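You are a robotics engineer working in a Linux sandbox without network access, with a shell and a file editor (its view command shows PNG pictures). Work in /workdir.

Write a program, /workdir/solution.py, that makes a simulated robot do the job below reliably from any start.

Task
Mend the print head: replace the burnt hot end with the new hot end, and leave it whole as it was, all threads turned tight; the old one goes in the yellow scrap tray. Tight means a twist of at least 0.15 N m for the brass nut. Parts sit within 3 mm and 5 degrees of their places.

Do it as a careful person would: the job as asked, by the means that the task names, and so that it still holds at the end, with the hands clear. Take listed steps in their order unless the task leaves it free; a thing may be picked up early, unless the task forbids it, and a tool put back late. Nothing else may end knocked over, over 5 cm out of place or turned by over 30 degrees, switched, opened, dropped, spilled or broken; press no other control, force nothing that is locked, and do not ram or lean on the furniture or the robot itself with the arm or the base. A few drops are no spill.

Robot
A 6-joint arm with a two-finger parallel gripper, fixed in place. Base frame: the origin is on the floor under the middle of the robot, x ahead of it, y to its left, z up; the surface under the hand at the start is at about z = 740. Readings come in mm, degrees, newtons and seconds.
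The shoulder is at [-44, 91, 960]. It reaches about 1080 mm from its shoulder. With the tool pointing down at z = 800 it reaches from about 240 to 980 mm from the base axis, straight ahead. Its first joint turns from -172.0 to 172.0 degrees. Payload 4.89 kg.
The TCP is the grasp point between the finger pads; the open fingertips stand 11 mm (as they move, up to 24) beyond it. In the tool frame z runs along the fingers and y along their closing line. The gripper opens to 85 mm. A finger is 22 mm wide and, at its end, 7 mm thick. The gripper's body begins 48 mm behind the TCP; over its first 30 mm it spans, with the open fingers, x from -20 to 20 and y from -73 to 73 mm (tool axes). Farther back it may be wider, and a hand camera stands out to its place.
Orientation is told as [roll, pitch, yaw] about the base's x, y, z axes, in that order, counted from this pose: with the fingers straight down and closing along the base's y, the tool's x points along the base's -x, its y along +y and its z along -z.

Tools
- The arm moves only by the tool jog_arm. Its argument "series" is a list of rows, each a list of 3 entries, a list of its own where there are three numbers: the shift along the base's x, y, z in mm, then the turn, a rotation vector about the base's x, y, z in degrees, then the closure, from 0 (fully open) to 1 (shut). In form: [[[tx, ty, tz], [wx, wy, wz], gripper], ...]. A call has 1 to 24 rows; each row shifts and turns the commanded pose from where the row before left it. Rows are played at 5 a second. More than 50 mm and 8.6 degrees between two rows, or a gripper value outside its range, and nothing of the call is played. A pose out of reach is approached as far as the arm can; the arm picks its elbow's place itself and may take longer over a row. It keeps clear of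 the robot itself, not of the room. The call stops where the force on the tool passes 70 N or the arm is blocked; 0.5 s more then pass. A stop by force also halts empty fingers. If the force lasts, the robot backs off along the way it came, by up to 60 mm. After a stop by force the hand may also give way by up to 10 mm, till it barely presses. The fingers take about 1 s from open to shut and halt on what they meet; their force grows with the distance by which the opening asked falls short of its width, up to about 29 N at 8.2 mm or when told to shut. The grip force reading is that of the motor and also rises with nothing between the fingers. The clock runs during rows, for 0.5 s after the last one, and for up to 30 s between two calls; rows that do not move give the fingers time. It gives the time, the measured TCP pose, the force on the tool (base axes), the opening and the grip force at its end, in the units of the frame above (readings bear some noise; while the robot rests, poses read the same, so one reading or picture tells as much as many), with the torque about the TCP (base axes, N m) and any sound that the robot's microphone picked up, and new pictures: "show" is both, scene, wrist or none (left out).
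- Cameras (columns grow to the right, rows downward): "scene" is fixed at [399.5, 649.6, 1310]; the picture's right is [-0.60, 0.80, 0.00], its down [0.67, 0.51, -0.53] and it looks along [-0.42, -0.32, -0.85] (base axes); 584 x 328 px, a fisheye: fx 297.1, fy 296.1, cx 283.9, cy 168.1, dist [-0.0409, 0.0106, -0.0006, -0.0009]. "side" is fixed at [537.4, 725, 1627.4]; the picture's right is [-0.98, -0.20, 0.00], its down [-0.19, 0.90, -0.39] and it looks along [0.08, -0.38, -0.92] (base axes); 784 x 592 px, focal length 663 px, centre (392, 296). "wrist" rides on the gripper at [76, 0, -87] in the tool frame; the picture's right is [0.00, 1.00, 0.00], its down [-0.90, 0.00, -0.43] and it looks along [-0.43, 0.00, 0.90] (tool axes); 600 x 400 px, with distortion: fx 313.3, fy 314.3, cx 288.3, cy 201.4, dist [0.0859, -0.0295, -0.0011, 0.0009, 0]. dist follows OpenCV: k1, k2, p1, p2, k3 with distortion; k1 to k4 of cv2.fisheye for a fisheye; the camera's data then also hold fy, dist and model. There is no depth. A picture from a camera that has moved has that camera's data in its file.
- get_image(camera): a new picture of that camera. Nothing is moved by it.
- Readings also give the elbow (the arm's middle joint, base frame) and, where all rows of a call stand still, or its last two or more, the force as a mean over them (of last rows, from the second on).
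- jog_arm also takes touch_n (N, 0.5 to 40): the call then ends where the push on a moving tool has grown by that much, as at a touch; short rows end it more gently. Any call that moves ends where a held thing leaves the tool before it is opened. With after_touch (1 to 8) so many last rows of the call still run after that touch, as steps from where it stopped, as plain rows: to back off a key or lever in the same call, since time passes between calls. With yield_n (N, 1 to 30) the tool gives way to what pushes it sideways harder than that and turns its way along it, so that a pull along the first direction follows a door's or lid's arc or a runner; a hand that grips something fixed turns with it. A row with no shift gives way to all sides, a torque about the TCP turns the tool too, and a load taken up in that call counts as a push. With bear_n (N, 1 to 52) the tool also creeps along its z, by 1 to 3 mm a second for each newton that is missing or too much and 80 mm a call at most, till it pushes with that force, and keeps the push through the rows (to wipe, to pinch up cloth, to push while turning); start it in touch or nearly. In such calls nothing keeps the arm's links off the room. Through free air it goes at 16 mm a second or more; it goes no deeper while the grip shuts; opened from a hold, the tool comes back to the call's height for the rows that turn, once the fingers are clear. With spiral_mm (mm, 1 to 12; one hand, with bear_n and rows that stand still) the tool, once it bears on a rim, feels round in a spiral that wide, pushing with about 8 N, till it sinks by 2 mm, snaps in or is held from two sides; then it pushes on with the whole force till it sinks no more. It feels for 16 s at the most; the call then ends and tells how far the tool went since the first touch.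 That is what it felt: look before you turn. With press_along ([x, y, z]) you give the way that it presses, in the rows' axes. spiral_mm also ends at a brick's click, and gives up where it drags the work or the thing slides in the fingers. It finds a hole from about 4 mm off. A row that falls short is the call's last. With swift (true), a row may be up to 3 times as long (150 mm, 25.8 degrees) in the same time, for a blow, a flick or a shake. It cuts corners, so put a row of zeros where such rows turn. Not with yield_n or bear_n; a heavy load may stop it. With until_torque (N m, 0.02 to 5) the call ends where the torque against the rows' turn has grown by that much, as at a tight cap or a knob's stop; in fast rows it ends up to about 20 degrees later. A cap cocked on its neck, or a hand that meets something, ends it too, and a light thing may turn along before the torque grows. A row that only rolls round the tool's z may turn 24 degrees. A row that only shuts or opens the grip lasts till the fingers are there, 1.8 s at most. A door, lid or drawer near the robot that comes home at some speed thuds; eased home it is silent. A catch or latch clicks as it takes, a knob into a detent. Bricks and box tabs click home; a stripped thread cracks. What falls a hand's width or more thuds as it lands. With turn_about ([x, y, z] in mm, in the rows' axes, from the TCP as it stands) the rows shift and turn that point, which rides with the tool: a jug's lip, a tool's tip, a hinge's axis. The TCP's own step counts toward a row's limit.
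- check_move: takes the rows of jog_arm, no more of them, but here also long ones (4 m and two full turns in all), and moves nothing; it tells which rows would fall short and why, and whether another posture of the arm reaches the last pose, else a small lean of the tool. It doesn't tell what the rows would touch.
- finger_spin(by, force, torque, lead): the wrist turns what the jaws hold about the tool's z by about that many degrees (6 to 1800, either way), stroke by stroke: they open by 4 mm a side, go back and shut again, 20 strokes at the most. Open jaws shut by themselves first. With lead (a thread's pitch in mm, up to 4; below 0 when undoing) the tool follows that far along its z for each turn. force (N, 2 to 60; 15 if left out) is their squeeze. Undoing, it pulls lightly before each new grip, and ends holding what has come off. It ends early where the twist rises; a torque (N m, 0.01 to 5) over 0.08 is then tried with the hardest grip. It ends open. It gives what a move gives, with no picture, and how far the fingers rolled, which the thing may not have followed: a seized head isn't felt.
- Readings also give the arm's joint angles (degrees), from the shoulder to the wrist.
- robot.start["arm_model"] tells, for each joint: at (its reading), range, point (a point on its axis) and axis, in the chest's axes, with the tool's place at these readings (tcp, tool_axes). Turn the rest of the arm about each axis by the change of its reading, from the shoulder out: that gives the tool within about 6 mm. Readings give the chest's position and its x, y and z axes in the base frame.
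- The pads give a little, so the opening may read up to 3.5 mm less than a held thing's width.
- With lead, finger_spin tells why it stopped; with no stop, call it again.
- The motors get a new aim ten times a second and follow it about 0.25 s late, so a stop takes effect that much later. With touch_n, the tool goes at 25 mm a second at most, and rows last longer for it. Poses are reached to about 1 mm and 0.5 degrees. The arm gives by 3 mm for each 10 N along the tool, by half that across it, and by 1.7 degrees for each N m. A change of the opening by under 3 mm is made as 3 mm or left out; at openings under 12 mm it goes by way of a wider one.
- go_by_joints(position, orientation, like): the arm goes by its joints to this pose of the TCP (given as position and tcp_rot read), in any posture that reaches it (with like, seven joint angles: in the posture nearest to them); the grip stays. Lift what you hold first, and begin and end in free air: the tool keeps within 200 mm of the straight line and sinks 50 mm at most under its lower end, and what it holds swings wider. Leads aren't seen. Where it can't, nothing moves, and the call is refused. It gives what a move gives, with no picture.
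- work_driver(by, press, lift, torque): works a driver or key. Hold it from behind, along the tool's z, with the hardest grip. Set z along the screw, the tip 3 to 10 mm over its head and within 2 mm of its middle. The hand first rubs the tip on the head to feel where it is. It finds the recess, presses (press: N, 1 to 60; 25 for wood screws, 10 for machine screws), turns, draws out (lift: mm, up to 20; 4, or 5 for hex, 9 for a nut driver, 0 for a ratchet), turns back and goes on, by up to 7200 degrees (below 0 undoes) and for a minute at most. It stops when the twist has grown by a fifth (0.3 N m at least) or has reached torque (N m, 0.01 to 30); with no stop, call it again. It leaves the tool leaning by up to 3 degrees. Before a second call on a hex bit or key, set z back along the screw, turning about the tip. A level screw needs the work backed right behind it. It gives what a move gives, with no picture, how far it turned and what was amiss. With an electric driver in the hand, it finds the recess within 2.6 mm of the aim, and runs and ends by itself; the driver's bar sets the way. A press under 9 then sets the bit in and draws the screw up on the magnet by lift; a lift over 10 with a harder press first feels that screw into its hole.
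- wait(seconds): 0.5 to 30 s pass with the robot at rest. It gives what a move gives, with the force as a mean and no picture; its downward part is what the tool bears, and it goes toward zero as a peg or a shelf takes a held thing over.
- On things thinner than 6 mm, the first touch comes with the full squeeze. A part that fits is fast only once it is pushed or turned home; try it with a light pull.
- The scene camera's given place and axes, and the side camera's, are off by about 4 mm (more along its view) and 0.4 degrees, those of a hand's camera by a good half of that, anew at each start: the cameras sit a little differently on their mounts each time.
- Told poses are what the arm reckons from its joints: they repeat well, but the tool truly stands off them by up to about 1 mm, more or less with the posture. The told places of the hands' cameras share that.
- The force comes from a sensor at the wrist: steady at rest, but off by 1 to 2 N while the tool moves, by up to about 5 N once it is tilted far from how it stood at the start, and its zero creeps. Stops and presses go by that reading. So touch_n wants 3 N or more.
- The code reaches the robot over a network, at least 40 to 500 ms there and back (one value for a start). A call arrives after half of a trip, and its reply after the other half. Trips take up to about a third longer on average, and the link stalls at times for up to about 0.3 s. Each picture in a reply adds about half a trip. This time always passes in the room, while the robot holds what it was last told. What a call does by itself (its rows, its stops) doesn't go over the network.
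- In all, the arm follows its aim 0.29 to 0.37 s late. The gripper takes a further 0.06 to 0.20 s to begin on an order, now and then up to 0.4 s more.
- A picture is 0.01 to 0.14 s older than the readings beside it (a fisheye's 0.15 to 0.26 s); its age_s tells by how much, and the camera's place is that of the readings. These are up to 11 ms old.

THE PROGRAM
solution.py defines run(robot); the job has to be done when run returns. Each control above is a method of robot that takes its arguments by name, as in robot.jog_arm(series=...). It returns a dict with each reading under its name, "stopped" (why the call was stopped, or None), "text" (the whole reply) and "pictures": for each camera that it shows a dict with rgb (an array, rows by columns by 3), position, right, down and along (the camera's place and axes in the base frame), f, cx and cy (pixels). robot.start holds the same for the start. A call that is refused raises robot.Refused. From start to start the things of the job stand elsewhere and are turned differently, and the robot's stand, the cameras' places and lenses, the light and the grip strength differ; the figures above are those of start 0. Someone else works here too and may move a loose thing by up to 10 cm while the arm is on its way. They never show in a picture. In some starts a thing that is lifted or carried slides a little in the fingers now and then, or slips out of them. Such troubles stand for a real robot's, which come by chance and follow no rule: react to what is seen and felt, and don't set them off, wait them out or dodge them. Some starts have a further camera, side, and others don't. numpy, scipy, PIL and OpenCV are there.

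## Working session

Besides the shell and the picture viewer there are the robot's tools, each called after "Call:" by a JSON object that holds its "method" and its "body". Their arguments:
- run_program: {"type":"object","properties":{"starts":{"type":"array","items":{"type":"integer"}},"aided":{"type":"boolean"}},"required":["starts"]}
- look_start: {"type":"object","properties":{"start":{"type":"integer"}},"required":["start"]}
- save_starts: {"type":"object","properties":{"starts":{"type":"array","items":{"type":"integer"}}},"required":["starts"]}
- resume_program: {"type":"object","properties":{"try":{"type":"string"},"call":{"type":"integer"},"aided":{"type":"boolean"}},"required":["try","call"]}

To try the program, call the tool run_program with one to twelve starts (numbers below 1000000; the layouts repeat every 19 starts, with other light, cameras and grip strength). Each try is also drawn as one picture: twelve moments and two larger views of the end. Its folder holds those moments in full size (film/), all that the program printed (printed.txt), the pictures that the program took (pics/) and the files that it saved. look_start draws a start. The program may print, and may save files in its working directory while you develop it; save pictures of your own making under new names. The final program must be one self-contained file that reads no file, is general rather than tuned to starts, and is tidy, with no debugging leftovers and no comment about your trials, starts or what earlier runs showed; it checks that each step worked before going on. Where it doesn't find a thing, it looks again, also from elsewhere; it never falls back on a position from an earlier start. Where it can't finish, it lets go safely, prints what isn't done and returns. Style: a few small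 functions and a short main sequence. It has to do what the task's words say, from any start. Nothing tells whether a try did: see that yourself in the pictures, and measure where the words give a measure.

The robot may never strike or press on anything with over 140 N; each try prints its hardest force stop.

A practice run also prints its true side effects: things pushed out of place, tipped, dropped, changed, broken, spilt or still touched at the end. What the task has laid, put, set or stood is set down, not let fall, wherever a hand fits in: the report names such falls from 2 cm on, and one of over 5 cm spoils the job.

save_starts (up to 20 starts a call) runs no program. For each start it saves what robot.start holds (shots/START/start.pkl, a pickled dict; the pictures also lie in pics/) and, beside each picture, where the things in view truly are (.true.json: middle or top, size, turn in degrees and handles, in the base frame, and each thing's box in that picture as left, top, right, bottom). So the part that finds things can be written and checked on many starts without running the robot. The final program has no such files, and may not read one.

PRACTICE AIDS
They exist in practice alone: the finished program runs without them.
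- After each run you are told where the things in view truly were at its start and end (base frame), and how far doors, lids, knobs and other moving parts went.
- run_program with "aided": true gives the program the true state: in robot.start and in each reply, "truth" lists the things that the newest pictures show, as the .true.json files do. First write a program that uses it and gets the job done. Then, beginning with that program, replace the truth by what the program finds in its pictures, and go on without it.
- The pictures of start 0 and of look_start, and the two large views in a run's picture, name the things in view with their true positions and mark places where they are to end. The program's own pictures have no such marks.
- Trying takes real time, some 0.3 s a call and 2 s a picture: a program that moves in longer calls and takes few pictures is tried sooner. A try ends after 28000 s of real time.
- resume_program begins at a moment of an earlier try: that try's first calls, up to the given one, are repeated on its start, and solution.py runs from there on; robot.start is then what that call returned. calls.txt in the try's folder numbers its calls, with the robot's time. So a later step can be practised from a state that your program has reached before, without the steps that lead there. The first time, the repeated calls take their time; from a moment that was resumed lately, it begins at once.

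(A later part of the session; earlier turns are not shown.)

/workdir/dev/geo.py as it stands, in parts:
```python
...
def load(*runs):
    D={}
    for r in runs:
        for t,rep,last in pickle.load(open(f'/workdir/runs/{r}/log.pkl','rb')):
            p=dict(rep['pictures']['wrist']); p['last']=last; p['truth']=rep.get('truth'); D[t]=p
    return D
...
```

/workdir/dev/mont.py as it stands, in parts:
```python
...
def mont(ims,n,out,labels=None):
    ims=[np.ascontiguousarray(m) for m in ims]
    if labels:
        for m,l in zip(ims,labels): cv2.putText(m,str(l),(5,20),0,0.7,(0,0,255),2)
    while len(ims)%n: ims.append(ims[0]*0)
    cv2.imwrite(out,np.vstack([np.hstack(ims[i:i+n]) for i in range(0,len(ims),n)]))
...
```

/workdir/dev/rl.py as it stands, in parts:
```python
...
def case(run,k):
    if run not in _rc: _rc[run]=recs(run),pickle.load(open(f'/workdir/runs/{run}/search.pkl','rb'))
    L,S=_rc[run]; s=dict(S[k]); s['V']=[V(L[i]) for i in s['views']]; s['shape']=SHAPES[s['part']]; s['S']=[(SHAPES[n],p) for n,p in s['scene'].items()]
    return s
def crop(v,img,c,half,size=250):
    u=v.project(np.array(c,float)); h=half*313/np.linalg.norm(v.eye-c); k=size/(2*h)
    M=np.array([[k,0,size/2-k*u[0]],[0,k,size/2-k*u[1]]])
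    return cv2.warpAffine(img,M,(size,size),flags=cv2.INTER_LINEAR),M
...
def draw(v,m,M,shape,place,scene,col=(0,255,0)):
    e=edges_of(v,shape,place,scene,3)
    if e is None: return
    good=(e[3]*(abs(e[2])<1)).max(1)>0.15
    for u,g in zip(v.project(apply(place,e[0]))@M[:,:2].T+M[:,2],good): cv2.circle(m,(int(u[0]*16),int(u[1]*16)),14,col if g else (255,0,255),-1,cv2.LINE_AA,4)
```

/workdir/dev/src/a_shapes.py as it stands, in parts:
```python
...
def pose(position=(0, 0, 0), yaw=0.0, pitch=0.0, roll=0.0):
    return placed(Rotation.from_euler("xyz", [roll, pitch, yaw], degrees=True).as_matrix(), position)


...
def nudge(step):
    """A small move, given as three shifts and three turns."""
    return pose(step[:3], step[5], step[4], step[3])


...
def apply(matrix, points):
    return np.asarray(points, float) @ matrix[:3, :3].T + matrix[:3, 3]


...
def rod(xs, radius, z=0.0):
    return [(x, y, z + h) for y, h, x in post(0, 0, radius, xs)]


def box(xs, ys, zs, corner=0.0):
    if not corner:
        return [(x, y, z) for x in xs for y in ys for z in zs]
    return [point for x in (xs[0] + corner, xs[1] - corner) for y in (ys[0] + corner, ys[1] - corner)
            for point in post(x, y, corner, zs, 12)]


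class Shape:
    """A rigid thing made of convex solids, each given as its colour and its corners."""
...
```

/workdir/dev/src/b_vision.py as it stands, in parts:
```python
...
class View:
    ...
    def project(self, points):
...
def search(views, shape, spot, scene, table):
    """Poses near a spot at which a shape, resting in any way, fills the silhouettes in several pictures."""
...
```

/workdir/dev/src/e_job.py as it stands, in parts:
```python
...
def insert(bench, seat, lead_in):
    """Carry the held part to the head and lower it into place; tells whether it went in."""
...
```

```bash
cd /workdir; cat dev/src/e_job.py
```

```text
# ---------------------------------------------------------------- gripping and setting down

TRIES = 8
GAP = 14.0          # how much wider than a part the fingers open
HOVER = 40.0
PICK_TILT, LAY_TILT = 36.0, 58.0
IN_HAND = np.array([3, 0.5, 3, 1, 5, 1])   # how far a held part may be off, in the tool's axes


def best_side(part, grasp, width, now_up):
    """The cost and the direction of the best side to have up when a part in this grasp is set down."""
    ups = np.array(part.upright + part.halfway + [now_up])
    rank = np.repeat([0, 1, 2], [len(part.upright), len(part.halfway), 1])
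    tilt, lean = slant(-grasp[:3, 2], ups), np.abs(90 - slant(grasp[:3, 1], ups))
    hand = np.vstack([fingers(width + GAP).corners, HAND[::4]])
    drop = (part.shape.corners @ ups.T).min(0) - (apply(grasp, hand) @ ups.T).min(0)
    cost = 200 * rank + 0.5 * tilt + lean + 5 * np.maximum(drop, 0) + 1e3 * ((tilt > LAY_TILT) | (lean > 20) | (drop > 6))
    return cost.min(), ups[cost.argmin()]


def choose_grasp(bench, part):
    """A tool pose in the part's frame, and a width, for a part that lies awkwardly."""
    up, options = part.place[2, :3], []
    for (point, line, width), side, angle in product(part.holds, (1, -1), range(0, 360, 10)):
        frame = pose(point) @ aligning(Y, side * line) @ pose(pitch=angle)
        tilt, lean = slant(-frame[:3, 2], up), abs(90 - slant(line, up))
        for depth, shift in product((10, 6, 3), (0, 7, -7)) if tilt < PICK_TILT and lean < 25 else ():
            grasp = frame @ pose((shift, 0, depth - tip_length(width)))
            cost = best_side(part, grasp, width, up)[0] + 0.5 * tilt + lean - 4 * depth + abs(shift)
            options.append((cost + np.random.uniform(0, 10), grasp, width))
    around, whole = bench.relief(part, CELL), bench.relief()
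    for _, grasp, width in sorted(options, key=lambda option: option[0]):
        tool = part.place @ grasp
        if (headroom(whole, apply(tool, hand_points(width + GAP))) > 0
                and headroom(around, apply(tool, hand_points(width))) > 1
                and part.shape.distance(apply(grasp, hand_points(width + 3))).min() > 0
                and bench.clear(tool, width + GAP, around, 1)):
            return grasp, width
    raise Failure(f"the {part.name} lies where the fingers cannot get at it")


def ready(bench, part):
    """Whether the part lies so that the fingers can take it in its grip for fitting."""
    if part.on_head is not None:
        return True
    place = part.facing(part.place, bearing(part.place) - heading(part.grip))
    level = pose(apply(place, part.shape.centre), heading(place)) @ pose(-part.shape.centre)
    if angle_between(place, level) > 8 or not bench.clear(level @ part.grip, part.width + GAP, bench.relief(part, CELL), 0.5):
        return False
    part.place = level
    return True


def reach_around(bench, part):
    """Bring the open fingers round a part that lies ready; tells whether it is still there."""
    arm, watched = bench.arm, part if part.on_head is None else bench.head

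    def seen_at():
        if bench.track(watched, bench.look()):
            bench.scene()
            return part.place @ part.grip

    bench.scene()
    bench.travel(raised(part.place @ part.grip, HOVER))
    arm.set_width(part.width + GAP)
    target = seen_at()
    if target is None or not arm.settle(raised(target, HOVER)) or arm.feel(target) > 1.5:
        return False
    closer = seen_at()
    return closer is not None and gap(closer, target) < 2.5 and arm.settle(closer)


def holding(bench):
    """Whether the part is still between the fingers; if it is not, it counts as lost."""
    if bench.held and abs(bench.arm.width - bench.held_width) > 3.5:
        let_go(bench).lost = True
    return bench.held is not None


def take_hold(bench, part, width):
    """Close the fingers on a part and lift it a little; tells whether it came along."""
    arm = bench.arm
    arm.set_width(0)
    bench.held, bench.in_hand, bench.held_width, part.on_head = part, inverse(arm.tool) @ part.place, width, None
    if holding(bench):
        arm.move(raised(arm.tool, 15), step=4)
    return holding(bench)


def let_go(bench):
    """Open the fingers and draw them back; returns the part."""
    arm, part = bench.arm, bench.held
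    bench.scene()
    arm.set_width(bench.held_width + GAP)
    bench.held = None
    arm.move(arm.tool @ pose((0, 0, -30)), step=10)
    return part


def grab(bench, part):
    """Pick a part up, by its grip for fitting if it lies ready for that; tells whether it is in the hand."""
    arm = bench.arm
    if part.lost:
        bench.locate(part)
    if ready(bench, part):
        if reach_around(bench, part):
            if part is bench.nut and part.on_head is not None:
                unscrew(bench)
            return take_hold(bench, part, part.width)
    else:
        grasp, width = choose_grasp(bench, part)
        arm.set_width(width + GAP)
        bench.travel(raised(part.place @ grasp, 20))
        if arm.settle(raised(part.place @ grasp, 20)) and arm.feel(part.place @ grasp) < 2:
            return take_hold(bench, part, width)
    part.lost = True
    return False


def gripped_for_fitting(bench):
    off = bench.in_hand @ bench.held.grip
    return np.linalg.norm(off[:3, 3]) < 5 and angle_between(off, np.eye(4)) < 10


def first_clear(bench, spots, tool, width):
    """The tool's pose over the first of the spots where, turned some way, it has room."""
    relief = bench.relief(bench.held, 2 * CELL)
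    for spot in spots:
        for turn in sorted(range(-165, 181, 15), key=abs):
            target = spot @ pose(yaw=bearing(spot) - heading(tool) + turn) @ tool
            if bench.clear(target, width, relief, -8):
                return target
    raise Failure("there is no room for the hand on the table")


def set_down(bench, spots):
    """Lower the held part onto one of the spots, the best way up that its grasp allows; tells whether that worked."""
    arm, part = bench.arm, bench.held
    usual, grasp = gripped_for_fitting(bench), inverse(bench.in_hand)
    up = best_side(part, grasp, bench.held_width, (arm.tool @ bench.in_hand)[2, :3])[1]
    rest = aligning(up, Z) @ pose(-part.shape.centre)
    rest = raised(rest, -apply(rest, part.shape.corners)[:, 2].min())
    goal = first_clear(bench, spots, rest @ grasp, bench.held_width + GAP) @ bench.in_hand
    bench.travel(goal @ grasp)
    if holding(bench):
        arm.feel(raised(goal @ grasp, -4), step=2)
    if not holding(bench):
        return False
    let_go(bench)
    part.place, part.lost = goal, not usual
    return True


# ---------------------------------------------------------------- the job

TIGHT_TORQUE, PROOF_TORQUE = 0.25, 0.18
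TRAY_FLOOR = 4.0
THREAD_START = 6.0   # how far over its seat the nut meets the thread


def feel_table(bench):
    """Measure the table's height with the fingertips."""
    arm, tips_down = bench.arm, first_clear(bench, bench.free_spots(), raised(DOWN, tip_length(25)), 25)
    bench.travel(raised(tips_down, 30))
    arm.set_width(25)
    if arm.feel(raised(tips_down, -20), step=1.5) < 2:
        raise Failure("the table was not felt")
    bench.table = arm.tool[2, 3] - tip_length(25)
    for base in bench.bases:
        base.place = at_height(base.place, bench.table)
    arm.move(raised(tips_down, 30))
    arm.set_width(FULL_WIDTH)


def calibrate(bench):
    """Find the camera's true place on the hand from three views of the head."""
    head = bench.head
    for _ in range(3):
        views = [bench.look_at(head.place, 125, heading(head.place) + turn) for turn in (-90, 0, 90)]
        place, support, mount = fit(views, HEAD, head.place, bench.scene(head),
                                    [*LEVEL[:2], 0, *LEVEL[3:], 3, 3, 5, 0.3, 0.3, 0.3], (24, 12, 6, 3, 3))
        if support > 0.55:
            head.place, bench.mount = place, bench.mount @ mount
            return
        bench.find(head)
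    raise Failure("the print head could not be measured")


def get_ready(bench):
    bench.find(*bench.bases)
    bench.look_at(bench.head.place, 300, bearing(bench.head.place), 50)
    feel_table(bench)
    calibrate(bench)
    view = bench.look_at(bench.spares.place, 150, bearing(bench.spares.place), 20)
    bench.track(bench.spares, view)
    if not bench.detect(bench.new, view, TRAY_FLOOR + 11.2):
        bench.new.place, bench.new.lost = bench.spares.place, True


def unscrew(bench):
    """Turn the nut, which lies between the fingers, off its stud."""
    arm, nut = bench.arm, bench.nut
    for _ in range(TRIES):
        if "come off" in arm.spin(-720):
            nut.place = arm.tool @ inverse(nut.grip)
            return
        arm.settle(at_height(nut.place @ nut.grip, arm.tool[2, 3]))
    raise Failure("the nut did not come off")


def tighten(bench):
    """Turn the nut, which is held on its stud, down; tells whether it withstands the proof twist."""
    arm, nut, tight = bench.arm, bench.nut, False
    for _ in range(6):
        stop = arm.spin(720, torque=TIGHT_TORQUE)
        if stop:
            break
        arm.settle(at_height(bench.head.place @ nut.seat @ nut.grip, arm.tool[2, 3]))
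    if "twist" in stop:
        arm.set_width(0)
        arm.jog([(np.zeros(3), -Z)] * 6, until_torque=PROOF_TORQUE)
        tight = "torque" in (arm.reading["stopped"] or "")
    return tight


def check_hold(bench, view):
    """Measure how the held part sits in the fingers."""
    part, turn = bench.held, np.abs(bench.in_hand[:3, :3].T)
    spread = np.append(turn @ IN_HAND[:3], turn @ IN_HAND[3:] * (part is not bench.nut))
    place, support, _ = fit([view], part.shape, view.tool @ bench.in_hand, bench.scene(part), spread)
    if support > 0.35:
        bench.in_hand = inverse(view.tool) @ place


def insert(bench, seat, lead_in):
    """Carry the held part to the head and lower it into place; tells whether it went in."""
    arm, head = bench.arm, bench.head
    bench.travel(head.place @ seat @ inverse(bench.in_hand))
    for _ in range(TRIES):
        if not holding(bench):
            return False
        view = bench.look()
        check_hold(bench, view)
        if not bench.track(head, view):
            bench.find(head)
            bench.travel(head.place @ seat @ inverse(bench.in_hand))
            continue
        if not gripped_for_fitting(bench):
            return False
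        target = head.place @ seat @ inverse(bench.in_hand)
        if gap(arm.tool, raised(target, lead_in)) < 1.0:
            if arm.feel(raised(target, -1.5), step=1.2) > 6 and holding(bench):
                arm.jog(STILL, bear_n=5, spiral_mm=4)
            if arm.tool[2, 3] - target[2, 3] < 4.5:
                return holding(bench)
            arm.move(raised(arm.tool, 3))
        arm.settle(raised(target, lead_in))
    return False


def seated(bench, part):
    """Whether the part that was just let go is seen to sit in its place on the head."""
    view = bench.look()
    part.place = bench.head.place @ part.seat
    if bench.track(bench.head, view) and bench.track(part, view, np.array([3, 3, 3, 4, 4, 4])):
        bench.note_if_fitted(part)
    if part.on_head is None:
        bench.locate(part)
    return part.on_head is not None and gap(part.on_head, part.seat) < 2.5


def put_aside(bench, part):
    for _ in range(TRIES):
        if grab(bench, part) and set_down(bench, bench.free_spots()):
            return
    raise Failure(f"the {part.name} could not be put aside")


def scrap(bench, part):
    tray = bench.scrap
    for _ in range(TRIES):
        if not grab(bench, part):
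            continue
        if not bench.track(tray, bench.look_at(tray.place, 90, bearing(tray.place), 25)):
            bench.find(tray)
        if holding(bench) and set_down(bench, [pose(apply(tray.place, (0, 0, TRAY_FLOOR)))]):
            if part.lost or not bench.track(part, bench.look()):
                bench.locate(part)
            if (np.abs(apply(inverse(tray.place) @ part.place, part.shape.corners)) < (62, 55, 35)).all():
                return
    raise Failure(f"the {part.name} is not in the scrap tray")


def refit(bench, part, lead_in):
    screwed = part is bench.nut
    for _ in range(TRIES):
        if not grab(bench, part):
            continue
        if gripped_for_fitting(bench) and insert(bench, raised(part.seat, THREAD_START * screwed), lead_in):
            fast = tighten(bench) if screwed else True
            let_go(bench)
            if seated(bench, part) and fast:
                return
        elif holding(bench):
            set_down(bench, bench.free_spots())
    raise Failure(f"the {part.name} is not fitted")


def withdraw(bench):
    """Put down what is still in the hand and take the hand away."""
    arm = bench.arm
    if bench.held:
        arm.feel(at_height(arm.tool, bench.table))
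        let_go(bench)
    arm.move(within_reach(at_height(arm.tool, max(arm.tool[2, 3], bench.table + 220))))


def run(robot):
    bench = Bench(robot)
    try:
        get_ready(bench)
        put_aside(bench, bench.nut)
        put_aside(bench, bench.shroud)
        scrap(bench, bench.old)
        refit(bench, bench.new, lead_in=16)
        refit(bench, bench.shroud, lead_in=18)
        refit(bench, bench.nut, lead_in=7)
    except (Failure, robot.Refused) as trouble:
        print("The print head is not mended:", trouble)
    withdraw(bench)
```

```bash
cd /workdir; cat dev/src/z_dev.py dev/build.sh dev/exp.sh dev/ev dev/lg dev/rl.py dev/t_search.py
```

```text
# ================= development logging
import pickle as _pk, time as _tm, sys as _sys, zlib as _zl
_L = {'views': [], 'txt': [], 'truth': {}, 'n': 0, 'ev': [], 'search': [], 'drops': {}}
def _say(*a):
    _L['txt'].append(' '.join(str(x) for x in a))
def _f(m): return f"({m[0,3]:.1f},{m[1,3]:.1f},{m[2,3]:.1f}|{heading(m):.0f} t{slant(m[:3,2]):.0f})"
def _tag(depth=2):
    st = []; f = _sys._getframe(depth)
    while f and f.f_code.co_name != 'run':
        if not f.f_code.co_name.startswith(('_', '<')) and f.f_code.co_name not in ('jog', 'follow', 'move', 'look_from', 'call'): st.append(f.f_code.co_name)
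        f = f.f_back
    return '.'.join(st[::-1])
class _Spy:
    def __init__(s, r):
        s.r = r; s.start = r.start; s.Refused = r.Refused; s.last = r.start
        s.rng = np.random.default_rng(_zl.crc32(str(r.start['position']).encode() + r.start['pictures']['wrist']['rgb'].tobytes()[:999]) + DEV.get('seed', 0)) if 'pictures' in r.start and r.start['pictures'] else np.random.default_rng(0)
    def __getattr__(s, name):
        def call(**kw):
            tag = _tag(1); B = _B[0] if _B else None
            if name == 'jog_arm' and B and B.held and DEV.get('drop') and tag.endswith(('travel', 'take_hold')) and len(kw['series']) > 3 and B.arm.width > 5:
                key = (B.held.name, tag.split('.')[0])
                if _L['drops'].get(key, 0) < DEV.get('most', 1) and s.rng.random() < DEV['drop'] * (0.2 if tag.endswith('take_hold') else 1) and B.held.name.split()[0] in DEV.get('parts', 'brass fan burnt new'):
                    _L['drops'][key] = _L['drops'].get(key, 0) + 1
                    rows = kw['series']; k = int(s.rng.integers(1, len(rows))); c = 1 - (B.arm.width + 8) / 85
                    s.r.jog_arm(series=rows[:max(k - 1, 0)] + [[a, b, c] for a, b, _ in rows[max(k - 1, 0):k + 2]]); _L['n'] += 1
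                    kw = dict(series=[[[0, 0, 0], [0, 0, 0], 1.0]] * 2)
                    r = s.r.jog_arm(**kw); _L['n'] += 1; s.last = r
                    _say(_L['n'], '## DROP', key, r['position'], r['width']); _L['ev'].append(f"drop@{_L['n']}")
                    return dict(r, stopped='dev drop')
            r = getattr(s.r, name)(**kw); _L['n'] += 1
            for t in r.get('truth') or []:
                if 'centre' in t and name == 'get_image':
                    o = _L['truth'].get(t['name'])
                    if o and t['name'] in ('spare print head', 'yellow scrap tray', 'spares tray', 'leaflet') and np.linalg.norm(np.subtract(o['centre'], t['centre'])) > 2.5:
                        _say('   ## MOVED', t['name'], o['centre'], o['yaw'], '->', t['centre'], t['yaw']); _L['ev'].append(f"moved {t['name']}@{_L['n']}")
                    _L['truth'][t['name']] = t
            if name == 'get_image':
                p = {k: v for k, v in r['pictures']['wrist'].items() if k != 'rgb'}
                _L['views'].append(dict(p, n=_L['n'], tag=tag, last={k: v for k, v in s.last.items() if k not in ('pictures', 'truth')}, truth=r.get('truth'), est={t.name: None if t.place is None else t.place.copy() for t in B.bases + B.parts}, known=[t.name for t in B.bases + B.parts if t.place is not None and not t.lost], mount=B.mount.copy(), gains=B.gains, held=B.held and B.held.name, table=B.table))
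                _say(_L['n'], tag, 'PIC')
            elif 'position' in r:
                s.last = r
                _say(_L['n'], tag, f"t{r['time']:.0f}", r['position'], r['tcp_rot'], 'F', r['contact_force'], 'w', r['width'], ('STOP ' + r['stopped'][:70]) if r['stopped'] else '', ('rolled %s' % r.get('fingers rolled')) if name == 'finger_spin' else '')
                if r['stopped'] and 'left the tool' in r['stopped']: _L['ev'].append(f"slip@{_L['n']}"); _say('   ## SLIP', B.held and B.held.name)
                if 'spiral_mm' in kw: _L['ev'].append(f"spiral {B.held.name.split()[0]}")
            return r
        return call
_B = []
_init, _judge, _run, _search, _hints, _choose, _hold, _look = Bench.__init__, Bench.judge, run, search, Bench.hints, choose_grasp, check_hold, Bench.look
def _i(self, robot): _init(self, robot); _B.append(self)
Bench.__init__ = _i
def _lk(self):
    v = _look(self); v.index = len(_L['views']) - 1; return v
Bench.look = _lk
def _true(thing, place):
    t = _L['truth'].get({'print head': 'spare print head', 'scrap tray': 'yellow scrap tray'}.get(thing.name, thing.name))
    if not t: return ''
    d = apply(place, thing.shape.centre) - t['centre']
    return f"true yaw {t['yaw']-90:.0f} t{t['tilt']} err {np.round(d, 1).tolist()}"
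def _j(self, thing, view, guess, *a, **k):
    out = place, q = _judge(self, thing, view, guess, *a, **k)
    _say('      judge', thing.name, _f(place), f"q {q:.2f} moved {gap(place, guess):.1f}", _true(thing, place))
    return out
Bench.judge = _j
def search(views, shape, spot, scene, table):
    B = _B[0]; part = [p for p in B.parts if p.shape is shape][0]; t0 = _tm.process_time()
    out = sorted(_search(views, shape, spot, scene, table), key=lambda o: -o[1])
    _L['search'].append(dict(views=[v.index for v in views], part=part.name, spot=spot, table=table, found=out, truth=_L['truth'].get(part.name), scene={t.name: t.place.copy() for t in B.bases + B.parts if t.place is not None and not t.lost}))
    _say('   ## search', len(_L['search']) - 1, part.name, _f(out[0][0]), 'q', [round(float(o[1]), 2) for o in out[:3]], _true(part, out[0][0]), f"{_tm.process_time()-t0:.0f}s")
    return out
def _h(self, part, view):
    for spot in _hints(self, part, view):
        t = _L['truth'].get(part.name); _say('      hint', _f(spot), t and t['centre']); yield spot
Bench.hints = _h
def choose_grasp(bench, part):
    t0 = _tm.process_time(); g, w = _choose(bench, part); c, up = best_side(part, g, w, part.place[2, :3])
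    _say('   ## grasp', part.name, 'w', w, f"tilt {slant(-(part.place @ g)[:3, 2]):.0f} cost {c:.0f} up {np.round(up, 1).tolist()} laytilt {slant(-g[:3, 2], up):.0f} {_tm.process_time()-t0:.0f}s"); return g, w
def check_hold(bench, view):
    _hold(bench, view); off = bench.in_hand @ bench.held.grip
    _say('      hold', bench.held.name, np.round(off[:3, 3], 1).tolist(), np.round(turn_between(np.eye(4), off), 1).tolist(), _true(bench.held, view.tool @ bench.in_hand))
def _state(B):
    keep = ('place', 'lost', 'on_head')
    return dict(n=_L['n'], things={t.name: {k: getattr(t, k) for k in keep if hasattr(t, k)} for t in B.bases + B.parts}, table=B.table, mount=B.mount, gains=B.gains, bare=np.packbits(B.bare),
                held=B.held and B.held.name, in_hand=B.in_hand, held_width=B.held_width, arm={k: v for k, v in vars(B.arm).items() if k not in ('robot', 'reading')}, reading={k: v for k, v in B.arm.reading.items() if k not in ('pictures', 'truth')}, truth=dict(_L['truth']))
def restore(S, robot=None):
    real = Arm.__init__; Arm.__init__ = lambda s, r: None; B = Bench(robot); Arm.__init__ = real
    vars(B.arm).update(S['arm'], robot=robot, reading=robot.start if robot else S['reading'])
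    for t in B.bases + B.parts:
        vars(t).update(S['things'][t.name])
        if t.name == S['held']: B.held = t
    for k in ('table', 'mount', 'gains', 'in_hand', 'held_width'): setattr(B, k, S[k])
    B.bare = np.unpackbits(S['bare'])[:B.bare.size].reshape(B.bare.shape) > 0; _L['truth'] = dict(S['truth'])
    return B
def _keep(f):
    def _w(bench, *a, **k):
        _L.setdefault('states', []).append(dict(_state(bench), at=f.__name__, part=a[0].name if a and isinstance(a[0], Thing) else bench.held and bench.held.name)); return f(bench, *a, **k)
    return _w
grab, set_down, insert, withdraw, choose_grasp = map(_keep, (grab, set_down, insert, withdraw, choose_grasp))
def run(robot):
    t0 = _tm.process_time(); spy = _Spy(robot)
    try: (DEV.get('run') or _run)(spy)
    finally:
        open('dev.txt', 'w').write('\n'.join(_L['txt']) + '\n'); _pk.dump(_L['views'], open('views.pkl', 'wb')); _pk.dump(_L['search'], open('search.pkl', 'wb')); _pk.dump(_L.get('states'), open('states.pkl', 'wb'))
        print(f"t {spy.last['time']:.0f} cpu {_tm.process_time()-t0:.0f} pics {len(_L['views'])}", ' '.join(_L['ev']))
#!/bin/bash
# build.sh final | build.sh "dict(...)" [extra file]
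cd /workdir/dev/src; cat a_*.py b_*.py c_*.py d_*.py e_*.py > /workdir/solution.py
if [ "$1" != final ]; then cat z_dev.py >> /workdir/solution.py; echo "DEV = ${1:-{\}}" >> /workdir/solution.py; [ -n "$2" ] && cat $2 >> /workdir/solution.py; fi
python3 -c "import ast;ast.parse(open('/workdir/solution.py').read())" && wc -l /workdir/solution.py
#!/bin/bash
# exp.sh file : library + experiment
cd /workdir/dev/src; cat a_*.py b_*.py c_*.py d_*.py e_*.py 2>/dev/null > /workdir/solution.py; cat $1 >> /workdir/solution.py
#!/bin/bash
for r in "$@"; do echo "== $r"; grep '##' /workdir/runs/$r/dev.txt | sed 's/ *## //; s/, /,/g; s/\.0\([],]\)/\1/g; s/-0\([],]\)/0\1/g; s/ hot end//; s/fan //; s/brass //' | cut -c1-140; done
#!/bin/bash
# lg run from to [exclude]
awk -v a=$2 -v b=$3 '/^[0-9]/{n=$1} n>=a&&n<=b' /workdir/runs/$1/dev.txt | sed 's/reach_around/ra/; s/stopped in row [0-9]*: the force on the tool changed.*/TOUCH/; s/^\([0-9]*\) [a-z_.]*\.\([a-z_]*\.[a-z_]*\) /\1 \2 /; s/      judge/  J/; s/, /,/g; s/\.0\([],]\)/\1/g; s/-0\([],]\)/0\1/g' | grep -v "${4:-XXXX}" | cut -c1-150
import pickle,cv2,numpy as np,glob,sys,time
from mont import mont
exec(''.join(open(f).read() for f in sorted(glob.glob('/workdir/dev/src/[a-e]_*.py'))))
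np.set_printoptions(precision=2,suppress=True,linewidth=200)
def tool_pose(r):
    a,b,c=r['tcp_rot']; return pose(r['position'],c,b,a)@DOWN
def recs(run):
    L=pickle.load(open(f'/workdir/runs/{run}/views.pkl','rb'))
    F=[f for f in sorted(glob.glob(f'/workdir/runs/{run}/pics/*_wrist.png')) if not f.endswith('000_wrist.png')]
    if len(F)!=len(L): print('pics',len(F),len(L))
    for p,f in zip(L,F): p['file']=f
    return L
def V(p,mount=None,gains=None):
    q=dict(p,rgb=cv2.imread(p['file'])[...,::-1].copy())
    return View(q,tool_pose(p['last']),p['last']['width'],p['mount'] if mount is None else mount,gains if gains is not None else p['gains'] if p['gains'] is not None else white_balance(q['rgb']))
def overlay(v,scene,scale=2,crop=None,hand=False,size=None,only=None):
    m=np.clip(v.image[...,::-1]-20,0,255); m=cv2.resize((255*(m/255.)**0.7).astype(np.uint8),None,fx=scale,fy=scale,interpolation=cv2.INTER_CUBIC)
    def dot(uv,c):
        for u in (uv+0.5)*scale-0.5: cv2.circle(m,(int(u[0]*16),int(u[1]*16)),12,c,-1,cv2.LINE_AA,4)
    for i,(s,p) in enumerate(scene[:only]):
        e=edges_of(v,s,p,scene[:i]+scene[i+1:],3)
        if e is None: continue
        uv=v.project(apply(p,e[0])); good=(e[3]*(abs(e[2])<1)).max(1)>0.15
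        dot(uv[good],(0,255,0)); dot(uv[~good],(255,0,255))
    if hand:
        s,p=v.hand; pts,_,_=s.outline(apply(np.linalg.inv(p),v.eye),2); dot(v.project(apply(p,pts)),(255,255,0))
    if size:
        s,p=scene[0]; c=v.project(apply(p,s.corners.mean(0))).astype(int); x=np.clip(c[0]-size//2,0,600-size); y=np.clip(c[1]-size//2,0,400-size); crop=(x,y,x+size,y+size)
    if crop: m=m[crop[1]*scale:crop[3]*scale,crop[0]*scale:crop[2]*scale]
    return m

def load_state(run,at=None,k=-1):
    src=open('/workdir/dev/src/z_dev.py').read(); g=globals(); g.setdefault('_L',{})
    exec(src[src.index('def restore'):src.index('def _keep')],g)
    S=[s for s in pickle.load(open(f'/workdir/runs/{run}/states.pkl','rb')) if at in (None,s['at'])][k]
    return restore(S),S
SHAPES={'print head':HEAD,'scrap tray':SCRAP_TRAY,'spares tray':SPARES_TRAY,'brass nut':NUT,'fan shroud':SHROUD,'burnt hot end':BURNT,'new hot end':NEW}
_rc={}
def case(run,k):
    if run not in _rc: _rc[run]=recs(run),pickle.load(open(f'/workdir/runs/{run}/search.pkl','rb'))
    L,S=_rc[run]; s=dict(S[k]); s['V']=[V(L[i]) for i in s['views']]; s['shape']=SHAPES[s['part']]; s['S']=[(SHAPES[n],p) for n,p in s['scene'].items()]
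    return s
def crop(v,img,c,half,size=250):
    u=v.project(np.array(c,float)); h=half*313/np.linalg.norm(v.eye-c); k=size/(2*h)
    M=np.array([[k,0,size/2-k*u[0]],[0,k,size/2-k*u[1]]])
    return cv2.warpAffine(img,M,(size,size),flags=cv2.INTER_LINEAR),M
def rgb8(v): return (255*(np.clip(v.image[...,::-1]-20,0,255)/255.)**0.7).astype(np.uint8)
def draw(v,m,M,shape,place,scene,col=(0,255,0)):
    e=edges_of(v,shape,place,scene,3)
    if e is None: return
    good=(e[3]*(abs(e[2])<1)).max(1)>0.15
    for u,g in zip(v.project(apply(place,e[0]))@M[:,:2].T+M[:,2],good): cv2.circle(m,(int(u[0]*16),int(u[1]*16)),14,col if g else (255,0,255),-1,cv2.LINE_AA,4)
import sys; sys.path.insert(0,'/workdir/dev')
from rl import *
from multiprocessing import Pool
cv2.setNumThreads(1)
def one(a):
    run,k=a; s=case(run,k); t0=time.time(); out=list(search(s['V'],s['shape'],s['spot'],s['S'],s['table'])); dt=time.time()-t0; t=s['truth']; txt=f"{run[:3]}_{run[9:]}:{k} {s['part'][:5]} {dt:.0f}s true t{t['tilt']}|"
    for pl,q in out:
        d=apply(pl,s['shape'].centre)-t['centre']-[0,0,s['table']-740]; tl=slant(pl[:3,2]); tl=min(tl,180-tl) if 'hot' in s['part'] else tl
        dy=wrapped(np.degrees(np.arctan2(pl[1,0],pl[0,0]))-t['yaw']+90,360 if 'hot' in s['part'] else 180) if 'nut' not in s['part'] else 0
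        txt+=f" d{np.linalg.norm(d[:2]):.1f} z{d[2]:.1f} t{tl:.0f} y{dy:.0f} q{q:.2f}|"
    ims=[]
    for v in s['V'][::2]:
        m,M=crop(v,rgb8(v),apply(out[0][0],s['shape'].centre),s['shape'].radius*1.3+8,200); draw(v,m,M,s['shape'],out[-1][0],s['S']); ims.append(m)
    cv2.putText(ims[0],txt.split()[0],(3,14),0,0.45,(0,0,255))
    return txt,np.hstack(ims)
if __name__=='__main__':
    C=[]
    for a in sys.argv[1:]:
        r,ks=a.split(':'); r=r.replace('_','_start'); C+=[(r,int(k)) for k in ks.split(',')]
    R=Pool(2).map(one,C,1); print('\n'.join(r[0] for r in R)); mont([r[1] for r in R],4,'/workdir/pics/m.png')
```

```bash
cd /workdir/dev; cat > /tmp/a.py <<'E'
import sys; sys.path.insert(0,'/workdir/dev')
from rl import *
for r in ['017_start6','018_start0','018_start1','018_start2','018_start3']:
    S=pickle.load(open(f'/workdir/runs/{r}/search.pkl','rb'))
    for k,s in enumerate(S):
        t=s['truth']; print(r,k,s['part'],np.round(s['spot'][:3,3]),t and {k:t[k] for k in t if k in('centre','size','yaw','tilt')})
print(t)
E
python3 /tmp/a.py; cat mont.py
```

```text
017_start6 0 new hot end [726. 340. 752.] {'centre': [726.0, 329.0, 755.0], 'size': [22.0, 60.0, 22.0], 'yaw': 152.0, 'tilt': 0}
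017_start6 1 new hot end [492. 626. 766.] {'centre': [594.0, 330.0, 751.0], 'size': [22.0, 60.0, 22.0], 'yaw': -142.0, 'tilt': 0}
017_start6 2 new hot end [590. 338. 740.] {'centre': [594.0, 330.0, 751.0], 'size': [22.0, 60.0, 22.0], 'yaw': -142.0, 'tilt': 0}
018_start0 0 fan shroud [694. 452. 754.] {'centre': [575.0, 334.0, 795.0], 'size': [108.0, 42.0, 33.0], 'yaw': 109.0, 'tilt': 0}
018_start0 1 burnt hot end [428. 552. 765.] {'centre': [578.0, 336.0, 787.0], 'size': [22.0, 60.0, 22.0], 'yaw': 109.0, 'tilt': 0}
018_start1 0 brass nut [540. 540. 812.] {'centre': [540.0, 538.0, 766.0], 'size': [25.0, 25.0, 14.0], 'yaw': -23.0, 'tilt': 90}
018_start2 0 brass nut [640. 378. 752.] {'centre': [640.0, 380.0, 747.0], 'size': [25.0, 25.0, 14.0], 'yaw': 177.0, 'tilt': 0}
018_start2 1 fan shroud [574. 568. 820.] {'centre': [585.0, 563.0, 795.0], 'size': [108.0, 42.0, 33.0], 'yaw': 175.0, 'tilt': 0}
018_start2 2 burnt hot end [704. 542. 753.] {'centre': [414.0, 677.0, 755.0], 'size': [22.0, 60.0, 22.0], 'yaw': 114.0, 'tilt': 78}
018_start2 3 burnt hot end [418. 678. 765.] {'centre': [414.0, 677.0, 755.0], 'size': [22.0, 60.0, 22.0], 'yaw': 114.0, 'tilt': 78}
018_start2 4 burnt hot end [432. 702. 744.] {'centre': [431.0, 702.0, 755.0], 'size': [22.0, 60.0, 22.0], 'yaw': -28.0, 'tilt': 79}
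018_start2 5 new hot end [716. 542. 740.] {'centre': [735.0, 399.0, 755.0], 'size': [22.0, 60.0, 22.0], 'yaw': 129.0, 'tilt': 0}
018_start2 6 new hot end [574. 396. 740.] {'centre': [735.0, 399.0, 755.0], 'size': [22.0, 60.0, 22.0], 'yaw': 129.0, 'tilt': 0}
018_start2 7 new hot end [708. 542. 753.] {'centre': [735.0, 399.0, 755.0], 'size': [22.0, 60.0, 22.0], 'yaw': 129.0, 'tilt': 0}
018_start2 8 new hot end [574. 396. 740.] {'centre': [735.0, 399.0, 755.0], 'size': [22.0, 60.0, 22.0], 'yaw': 129.0, 'tilt': 0}
018_start2 9 new hot end [714. 528. 752.] {'centre': [735.0, 399.0, 755.0], 'size': [22.0, 60.0, 22.0], 'yaw': 129.0, 'tilt': 0}
018_start2 10 new hot end [742. 406. 744.] {'centre': [761.0, 414.0, 755.0], 'size': [22.0, 60.0, 22.0], 'yaw': 130.0, 'tilt': 0}
018_start2 11 fan shroud [714. 532. 777.] {'centre': [721.0, 533.0, 758.0], 'size': [108.0, 42.0, 33.0], 'yaw': 129.0, 'tilt': 68}
018_start2 12 fan shroud [582. 392. 752.] {'centre': [577.0, 393.0, 756.0], 'size': [108.0, 42.0, 33.0], 'yaw': 112.0, 'tilt': 0}
018_start2 13 fan shroud [584. 394. 752.] {'centre': [577.0, 394.0, 756.0], 'size': [108.0, 42.0, 33.0], 'yaw': 112.0, 'tilt': 0}
018_start2 14 fan shroud [584. 394. 752.] {'centre': [577.0, 394.0, 756.0], 'size': [108.0, 42.0, 33.0], 'yaw': 112.0, 'tilt': 0}
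018_start2 15 fan shroud [584. 394. 752.] {'centre': [577.0, 394.0, 756.0], 'size': [108.0, 42.0, 33.0], 'yaw': 112.0, 'tilt': 0}
018_start2 16 fan shroud [584. 394. 752.] {'centre': [577.0, 394.0, 756.0], 'size': [108.0, 42.0, 33.0], 'yaw': 112.0, 'tilt': 0}
018_start2 17 fan shroud [582. 390. 752.] {'centre': [578.0, 394.0, 756.0], 'size': [108.0, 42.0, 33.0], 'yaw': 112.0, 'tilt': 0}
018_start2 18 fan shroud [582. 390. 752.] {'centre': [578.0, 394.0, 756.0], 'size': [108.0, 42.0, 33.0], 'yaw': 112.0, 'tilt': 0}
018_start3 0 brass nut [640. 472. 821.] {'centre': [636.0, 469.0, 783.0], 'size': [25.0, 25.0, 14.0], 'yaw': 101.0, 'tilt': 0}
018_start3 1 fan shroud [692. 464. 807.] {'centre': [695.0, 473.0, 756.0], 'size': [108.0, 42.0, 33.0], 'yaw': 89.0, 'tilt': 0}
018_start3 2 fan shroud [698. 470. 799.] {'centre': [696.0, 474.0, 756.0], 'size': [108.0, 42.0, 33.0], 'yaw': 89.0, 'tilt': 0}
018_start3 3 fan shroud [702. 480. 798.] {'centre': [699.0, 481.0, 756.0], 'size': [108.0, 42.0, 33.0], 'yaw': 85.0, 'tilt': 0}
018_start3 4 fan shroud [702. 480. 798.] {'centre': [699.0, 481.0, 756.0], 'size': [108.0, 42.0, 33.0], 'yaw': 85.0, 'tilt': 0}
018_start3 5 fan shroud [702. 480. 798.] {'centre': [699.0, 482.0, 756.0], 'size': [108.0, 42.0, 33.0], 'yaw': 84.0, 'tilt': 0}
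018_start3 6 fan shroud [702. 482. 798.] {'centre': [699.0, 482.0, 756.0], 'size': [108.0, 42.0, 33.0], 'yaw': 84.0, 'tilt': 0}
018_start3 7 burnt hot end [544. 490. 777.] {'centre': [541.0, 490.0, 756.0], 'size': [22.0, 60.0, 22.0], 'yaw': 112.0, 'tilt': 90}
018_start3 8 burnt hot end [788. 500. 741.] {'centre': [493.0, 602.0, 755.0], 'size': [22.0, 60.0, 22.0], 'yaw': -35.0, 'tilt': 88}
018_start3 9 burnt hot end [492. 602. 745.] {'centre': [493.0, 602.0, 755.0], 'size': [22.0, 60.0, 22.0], 'yaw': -35.0, 'tilt': 88}
018_start3 10 fan shroud [786. 514. 741.] {'centre': [778.0, 511.0, 756.0], 'size': [108.0, 42.0, 33.0], 'yaw': 118.0, 'tilt': 0}
018_start3 11 fan shroud [786. 510. 741.] {'centre': [778.0, 511.0, 756.0], 'size': [108.0, 42.0, 33.0], 'yaw': 118.0, 'tilt': 0}
018_start3 12 fan shroud [786. 514. 741.] {'centre': [778.0, 512.0, 756.0], 'size': [108.0, 42.0, 33.0], 'yaw': 118.0, 'tilt': 0}
018_start3 13 fan shroud [786. 512. 741.] {'centre': [778.0, 512.0, 756.0], 'size': [108.0, 42.0, 33.0], 'yaw': 118.0, 'tilt': 0}
018_start3 14 fan shroud [788. 510. 741.] {'centre': [779.0, 512.0, 756.0], 'size': [108.0, 42.0, 33.0], 'yaw': 118.0, 'tilt': 0}
018_start3 15 fan shroud [772. 526. 741.] {'centre': [779.0, 512.0, 756.0], 'size': [108.0, 42.0, 33.0], 'yaw': 118.0, 'tilt': 0}
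018_start3 16 fan shroud [788. 498. 753.] {'centre': [779.0, 512.0, 756.0], 'size': [108.0, 42.0, 33.0], 'yaw': 118.0, 'tilt': 0}
018_start3 17 fan shroud [786. 512. 741.] {'centre': [779.0, 512.0, 756.0], 'size': [108.0, 42.0, 33.0], 'yaw': 118.0, 'tilt': 0}
018_start3 18 fan shroud [788. 512. 741.] {'centre': [779.0, 512.0, 756.0], 'size': [108.0, 42.0, 33.0], 'yaw': 118.0, 'tilt': 0}
018_start3 19 fan shroud [786. 514. 741.] {'centre': [779.0, 512.0, 756.0], 'size': [108.0, 42.0, 33.0], 'yaw': 118.0, 'tilt': 0}
{'name': 'fan shroud', 'centre': [779.0, 512.0, 756.0], 'size': [108.0, 42.0, 33.0], 'yaw': 118.0, 'tilt': 0, 'foot_top_z': [740.0, 773.0]}
import sys,pickle,cv2,numpy as np
def mont(ims,n,out,labels=None):
    ims=[np.ascontiguousarray(m) for m in ims]
    if labels:
        for m,l in zip(ims,labels): cv2.putText(m,str(l),(5,20),0,0.7,(0,0,255),2)
    while len(ims)%n: ims.append(ims[0]*0)
    cv2.imwrite(out,np.vstack([np.hstack(ims[i:i+n]) for i in range(0,len(ims),n)]))
if __name__=='__main__':
    L=pickle.load(open(sys.argv[1]+'/log.pkl','rb'))
    tags=sys.argv[4].split(',') if len(sys.argv)>4 else [l[0] for l in L]
    sc=float(sys.argv[3]); ims=[];lab=[]
    for t,r,_ in L:
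        if t in tags:
            m=list(r['pictures'].values())[0]['rgb'][...,::-1]
            if len(sys.argv)>5:
                x0,y0,x1,y1=map(int,sys.argv[5].split(',')); m=m[y0:y1,x0:x1]
            ims.append(cv2.resize(m,None,fx=sc,fy=sc,interpolation=cv2.INTER_CUBIC)); lab.append(t)
    mont(ims,int(sys.argv[2]),'/workdir/pics/m.png',lab)
```

```bash
cd /workdir/dev; cat > /tmp/a.py <<'E'
import sys; sys.path.insert(0,'/workdir/dev')
from rl import *
ims=[]
for run,k in [('018_start2',3),('018_start3',9),('018_start3',7),('018_start2',10),('017_start6',2)]:
    s=case(run,k); t=s['truth']
    for v in s['V']:
        m,M=crop(v,(255*(np.clip(v.image[...,::-1]-20,0,255)/255.)**0.55).astype(np.uint8),np.array(t['centre'],float),42,300); ims.append(m)
mont(ims,4,'/workdir/pics/m.png')
E
python3 /tmp/a.py
```

```text
(no output)
```

View /workdir/pics/m.png

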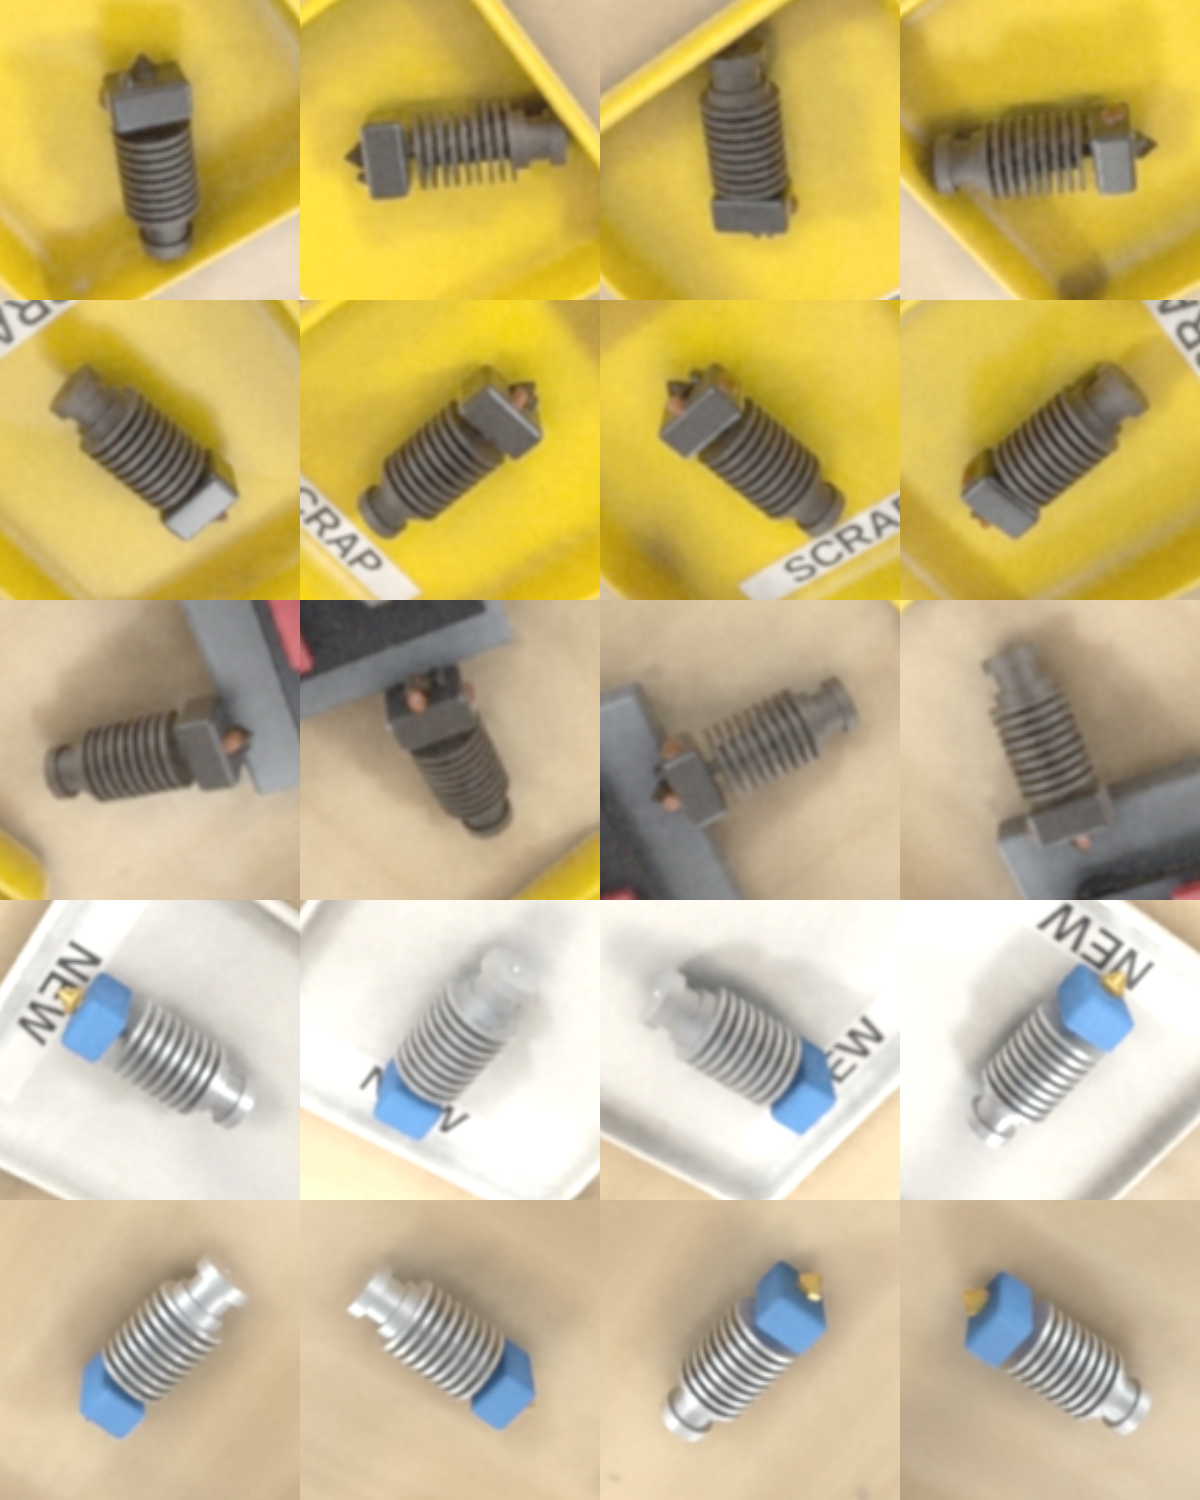

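```bash
cd /workdir/dev; cat > /tmp/a.py <<'E'
import sys; sys.path.insert(0,'/workdir/dev')
from rl import *
from scipy.optimize import minimize
cv2.setNumThreads(1)
def mk(d,names):
    x0,x1,hy,hz,oz,oy,rf=d
    b,m,n=names
    return [(b,box((x0,x1),(oy-hy,oy+hy),(oz-hz,oz+hz))),(n,rod([x1],3.4)+rod([33.6],0.7)),(m,rod((-13,13.2),rf)),(m,rod((-16.3,-13),8)),(m,rod((-22.6,-16.3),6.3)),(m,rod((-26.4,-22.6),8))]
ims=[]
for run,k,rolls in [('018_start2',3,(78,-78)),('018_start3',9,(88,-88)),('018_start2',4,(79,-79)),('017_start6',2,(0,)),('018_start2',10,(0,))]:
  s=case(run,k); t=s['truth']; c=np.array(t['centre'],float)+[0,0,s['table']-740]
  names=('burnt',)*3 if 'burnt' in s['part'] else ('blue','fins','brass')
  ev=[]
  for v in s['V']:
      img=v.image
      if 'burnt' in s['part']: e=np.clip((0.55-(np.log(img[...,1])-np.log(img[...,2])))*3,-1,1)
      else: e=np.clip(((np.log(img[...,2])-np.log(img[...,0]))-0.3)*3,-1,1)
      m,M=crop(v,np.float32(e),c,42,300); ev.append((m,M))
  best=None
  for roll in rolls:
    P0=pose(c,t['yaw']-90,0,roll)@pose((-3.6,0,0))
    def sc(x):
        P=P0@nudge(x[:6]); S=mk(x[6:],names); S=S if 'burnt' in s['part'] else S[:1]; tot=0
        for v,(m,M) in zip(s['V'],ev):
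            mask=np.zeros((300,300),np.uint8)
            for _,pts in S:
                u=v.project(apply(P,pts))@M[:,:2].T+M[:,2]; cv2.fillConvexPoly(mask,cv2.convexHull((u*16).round().astype(np.int32)),1,cv2.LINE_8,4)
            tot+=(mask*m).sum()
        return -tot
    x=np.array([0,0,0,0,0,0,16.8,26.8,7.7,10.3,0,0,11.2]); f=sc(x); rng=np.random.default_rng(0)
    sig=np.array([.5,.5,.5,3,1,1,.5,.5,.5,.5,.3,.3,.2])
    if 'new' in s['part']: sig[[0,1,2,12]]=0; sig[[4,5]]=0
    for i in range(3000):
        y=x+sig*rng.normal(size=13)*(rng.random(13)<0.3)*(1 if i<1500 else 0.4); g=sc(y)
        if g<f: x,f=y,g
    print(run,k,roll,round(f),x)
    if best is None or f<best[0]: best=f,x,P0
  f,x,P0=best; P=P0@nudge(x[:6]); sh=Shape(*mk(x[6:],names))
  for v in s['V']:
      m,M=crop(v,(255*(np.clip(v.image[...,::-1]-20,0,255)/255.)**0.55).astype(np.uint8),c,42,300); draw(v,m,M,sh,P,s['S']); ims.append(m)
mont(ims,4,'/workdir/pics/m.png')
E
OMP_NUM_THREADS=1 python3 /tmp/a.py
```

```text
018_start2 3 78 -36930 [ -0.82   0.19   1.54 -16.78  -0.06   0.95  16.13  26.3    6.51   8.09   2.72   3.31   9.24]
018_start2 3 -78 -36928 [-0.73 -0.89 -1.3  10.05 -0.67 -0.03 16.01 26.05  5.49  9.04  0.56 -2.96  9.17]
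018_start3 9 88 -42762 [ 1.96  1.25  0.27 -3.48 -0.62  0.57 15.58 25.32  3.15  9.22  0.41  4.32  9.46]
018_start3 9 -88 -42748 [ 2.01 -1.42 -0.32 -5.98  0.67 -0.52 15.77 25.05  3.75  9.07 -0.27 -3.95  9.4 ]
018_start2 4 79 -42326 [ 2.44  0.52 -0.42 20.56 -0.26 -1.03 15.37 24.6   5.1   9.12 -0.25  3.21  9.53]
018_start2 4 -79 -42306 [ 2.31 -0.52  0.58 -3.46  0.46  0.35 16.01 24.76  5.24  9.09  0.08 -2.74  9.57]
017_start6 2 0 -11174 [ 0.    0.    0.   -0.79  0.    0.   16.55 25.66  7.43  9.06  1.93  0.68 11.2 ]
018_start2 10 0 -10434 [ 0.    0.    0.   -0.35  0.    0.   16.32 26.09  7.52  9.13  1.66 -0.7  11.2 ]
```

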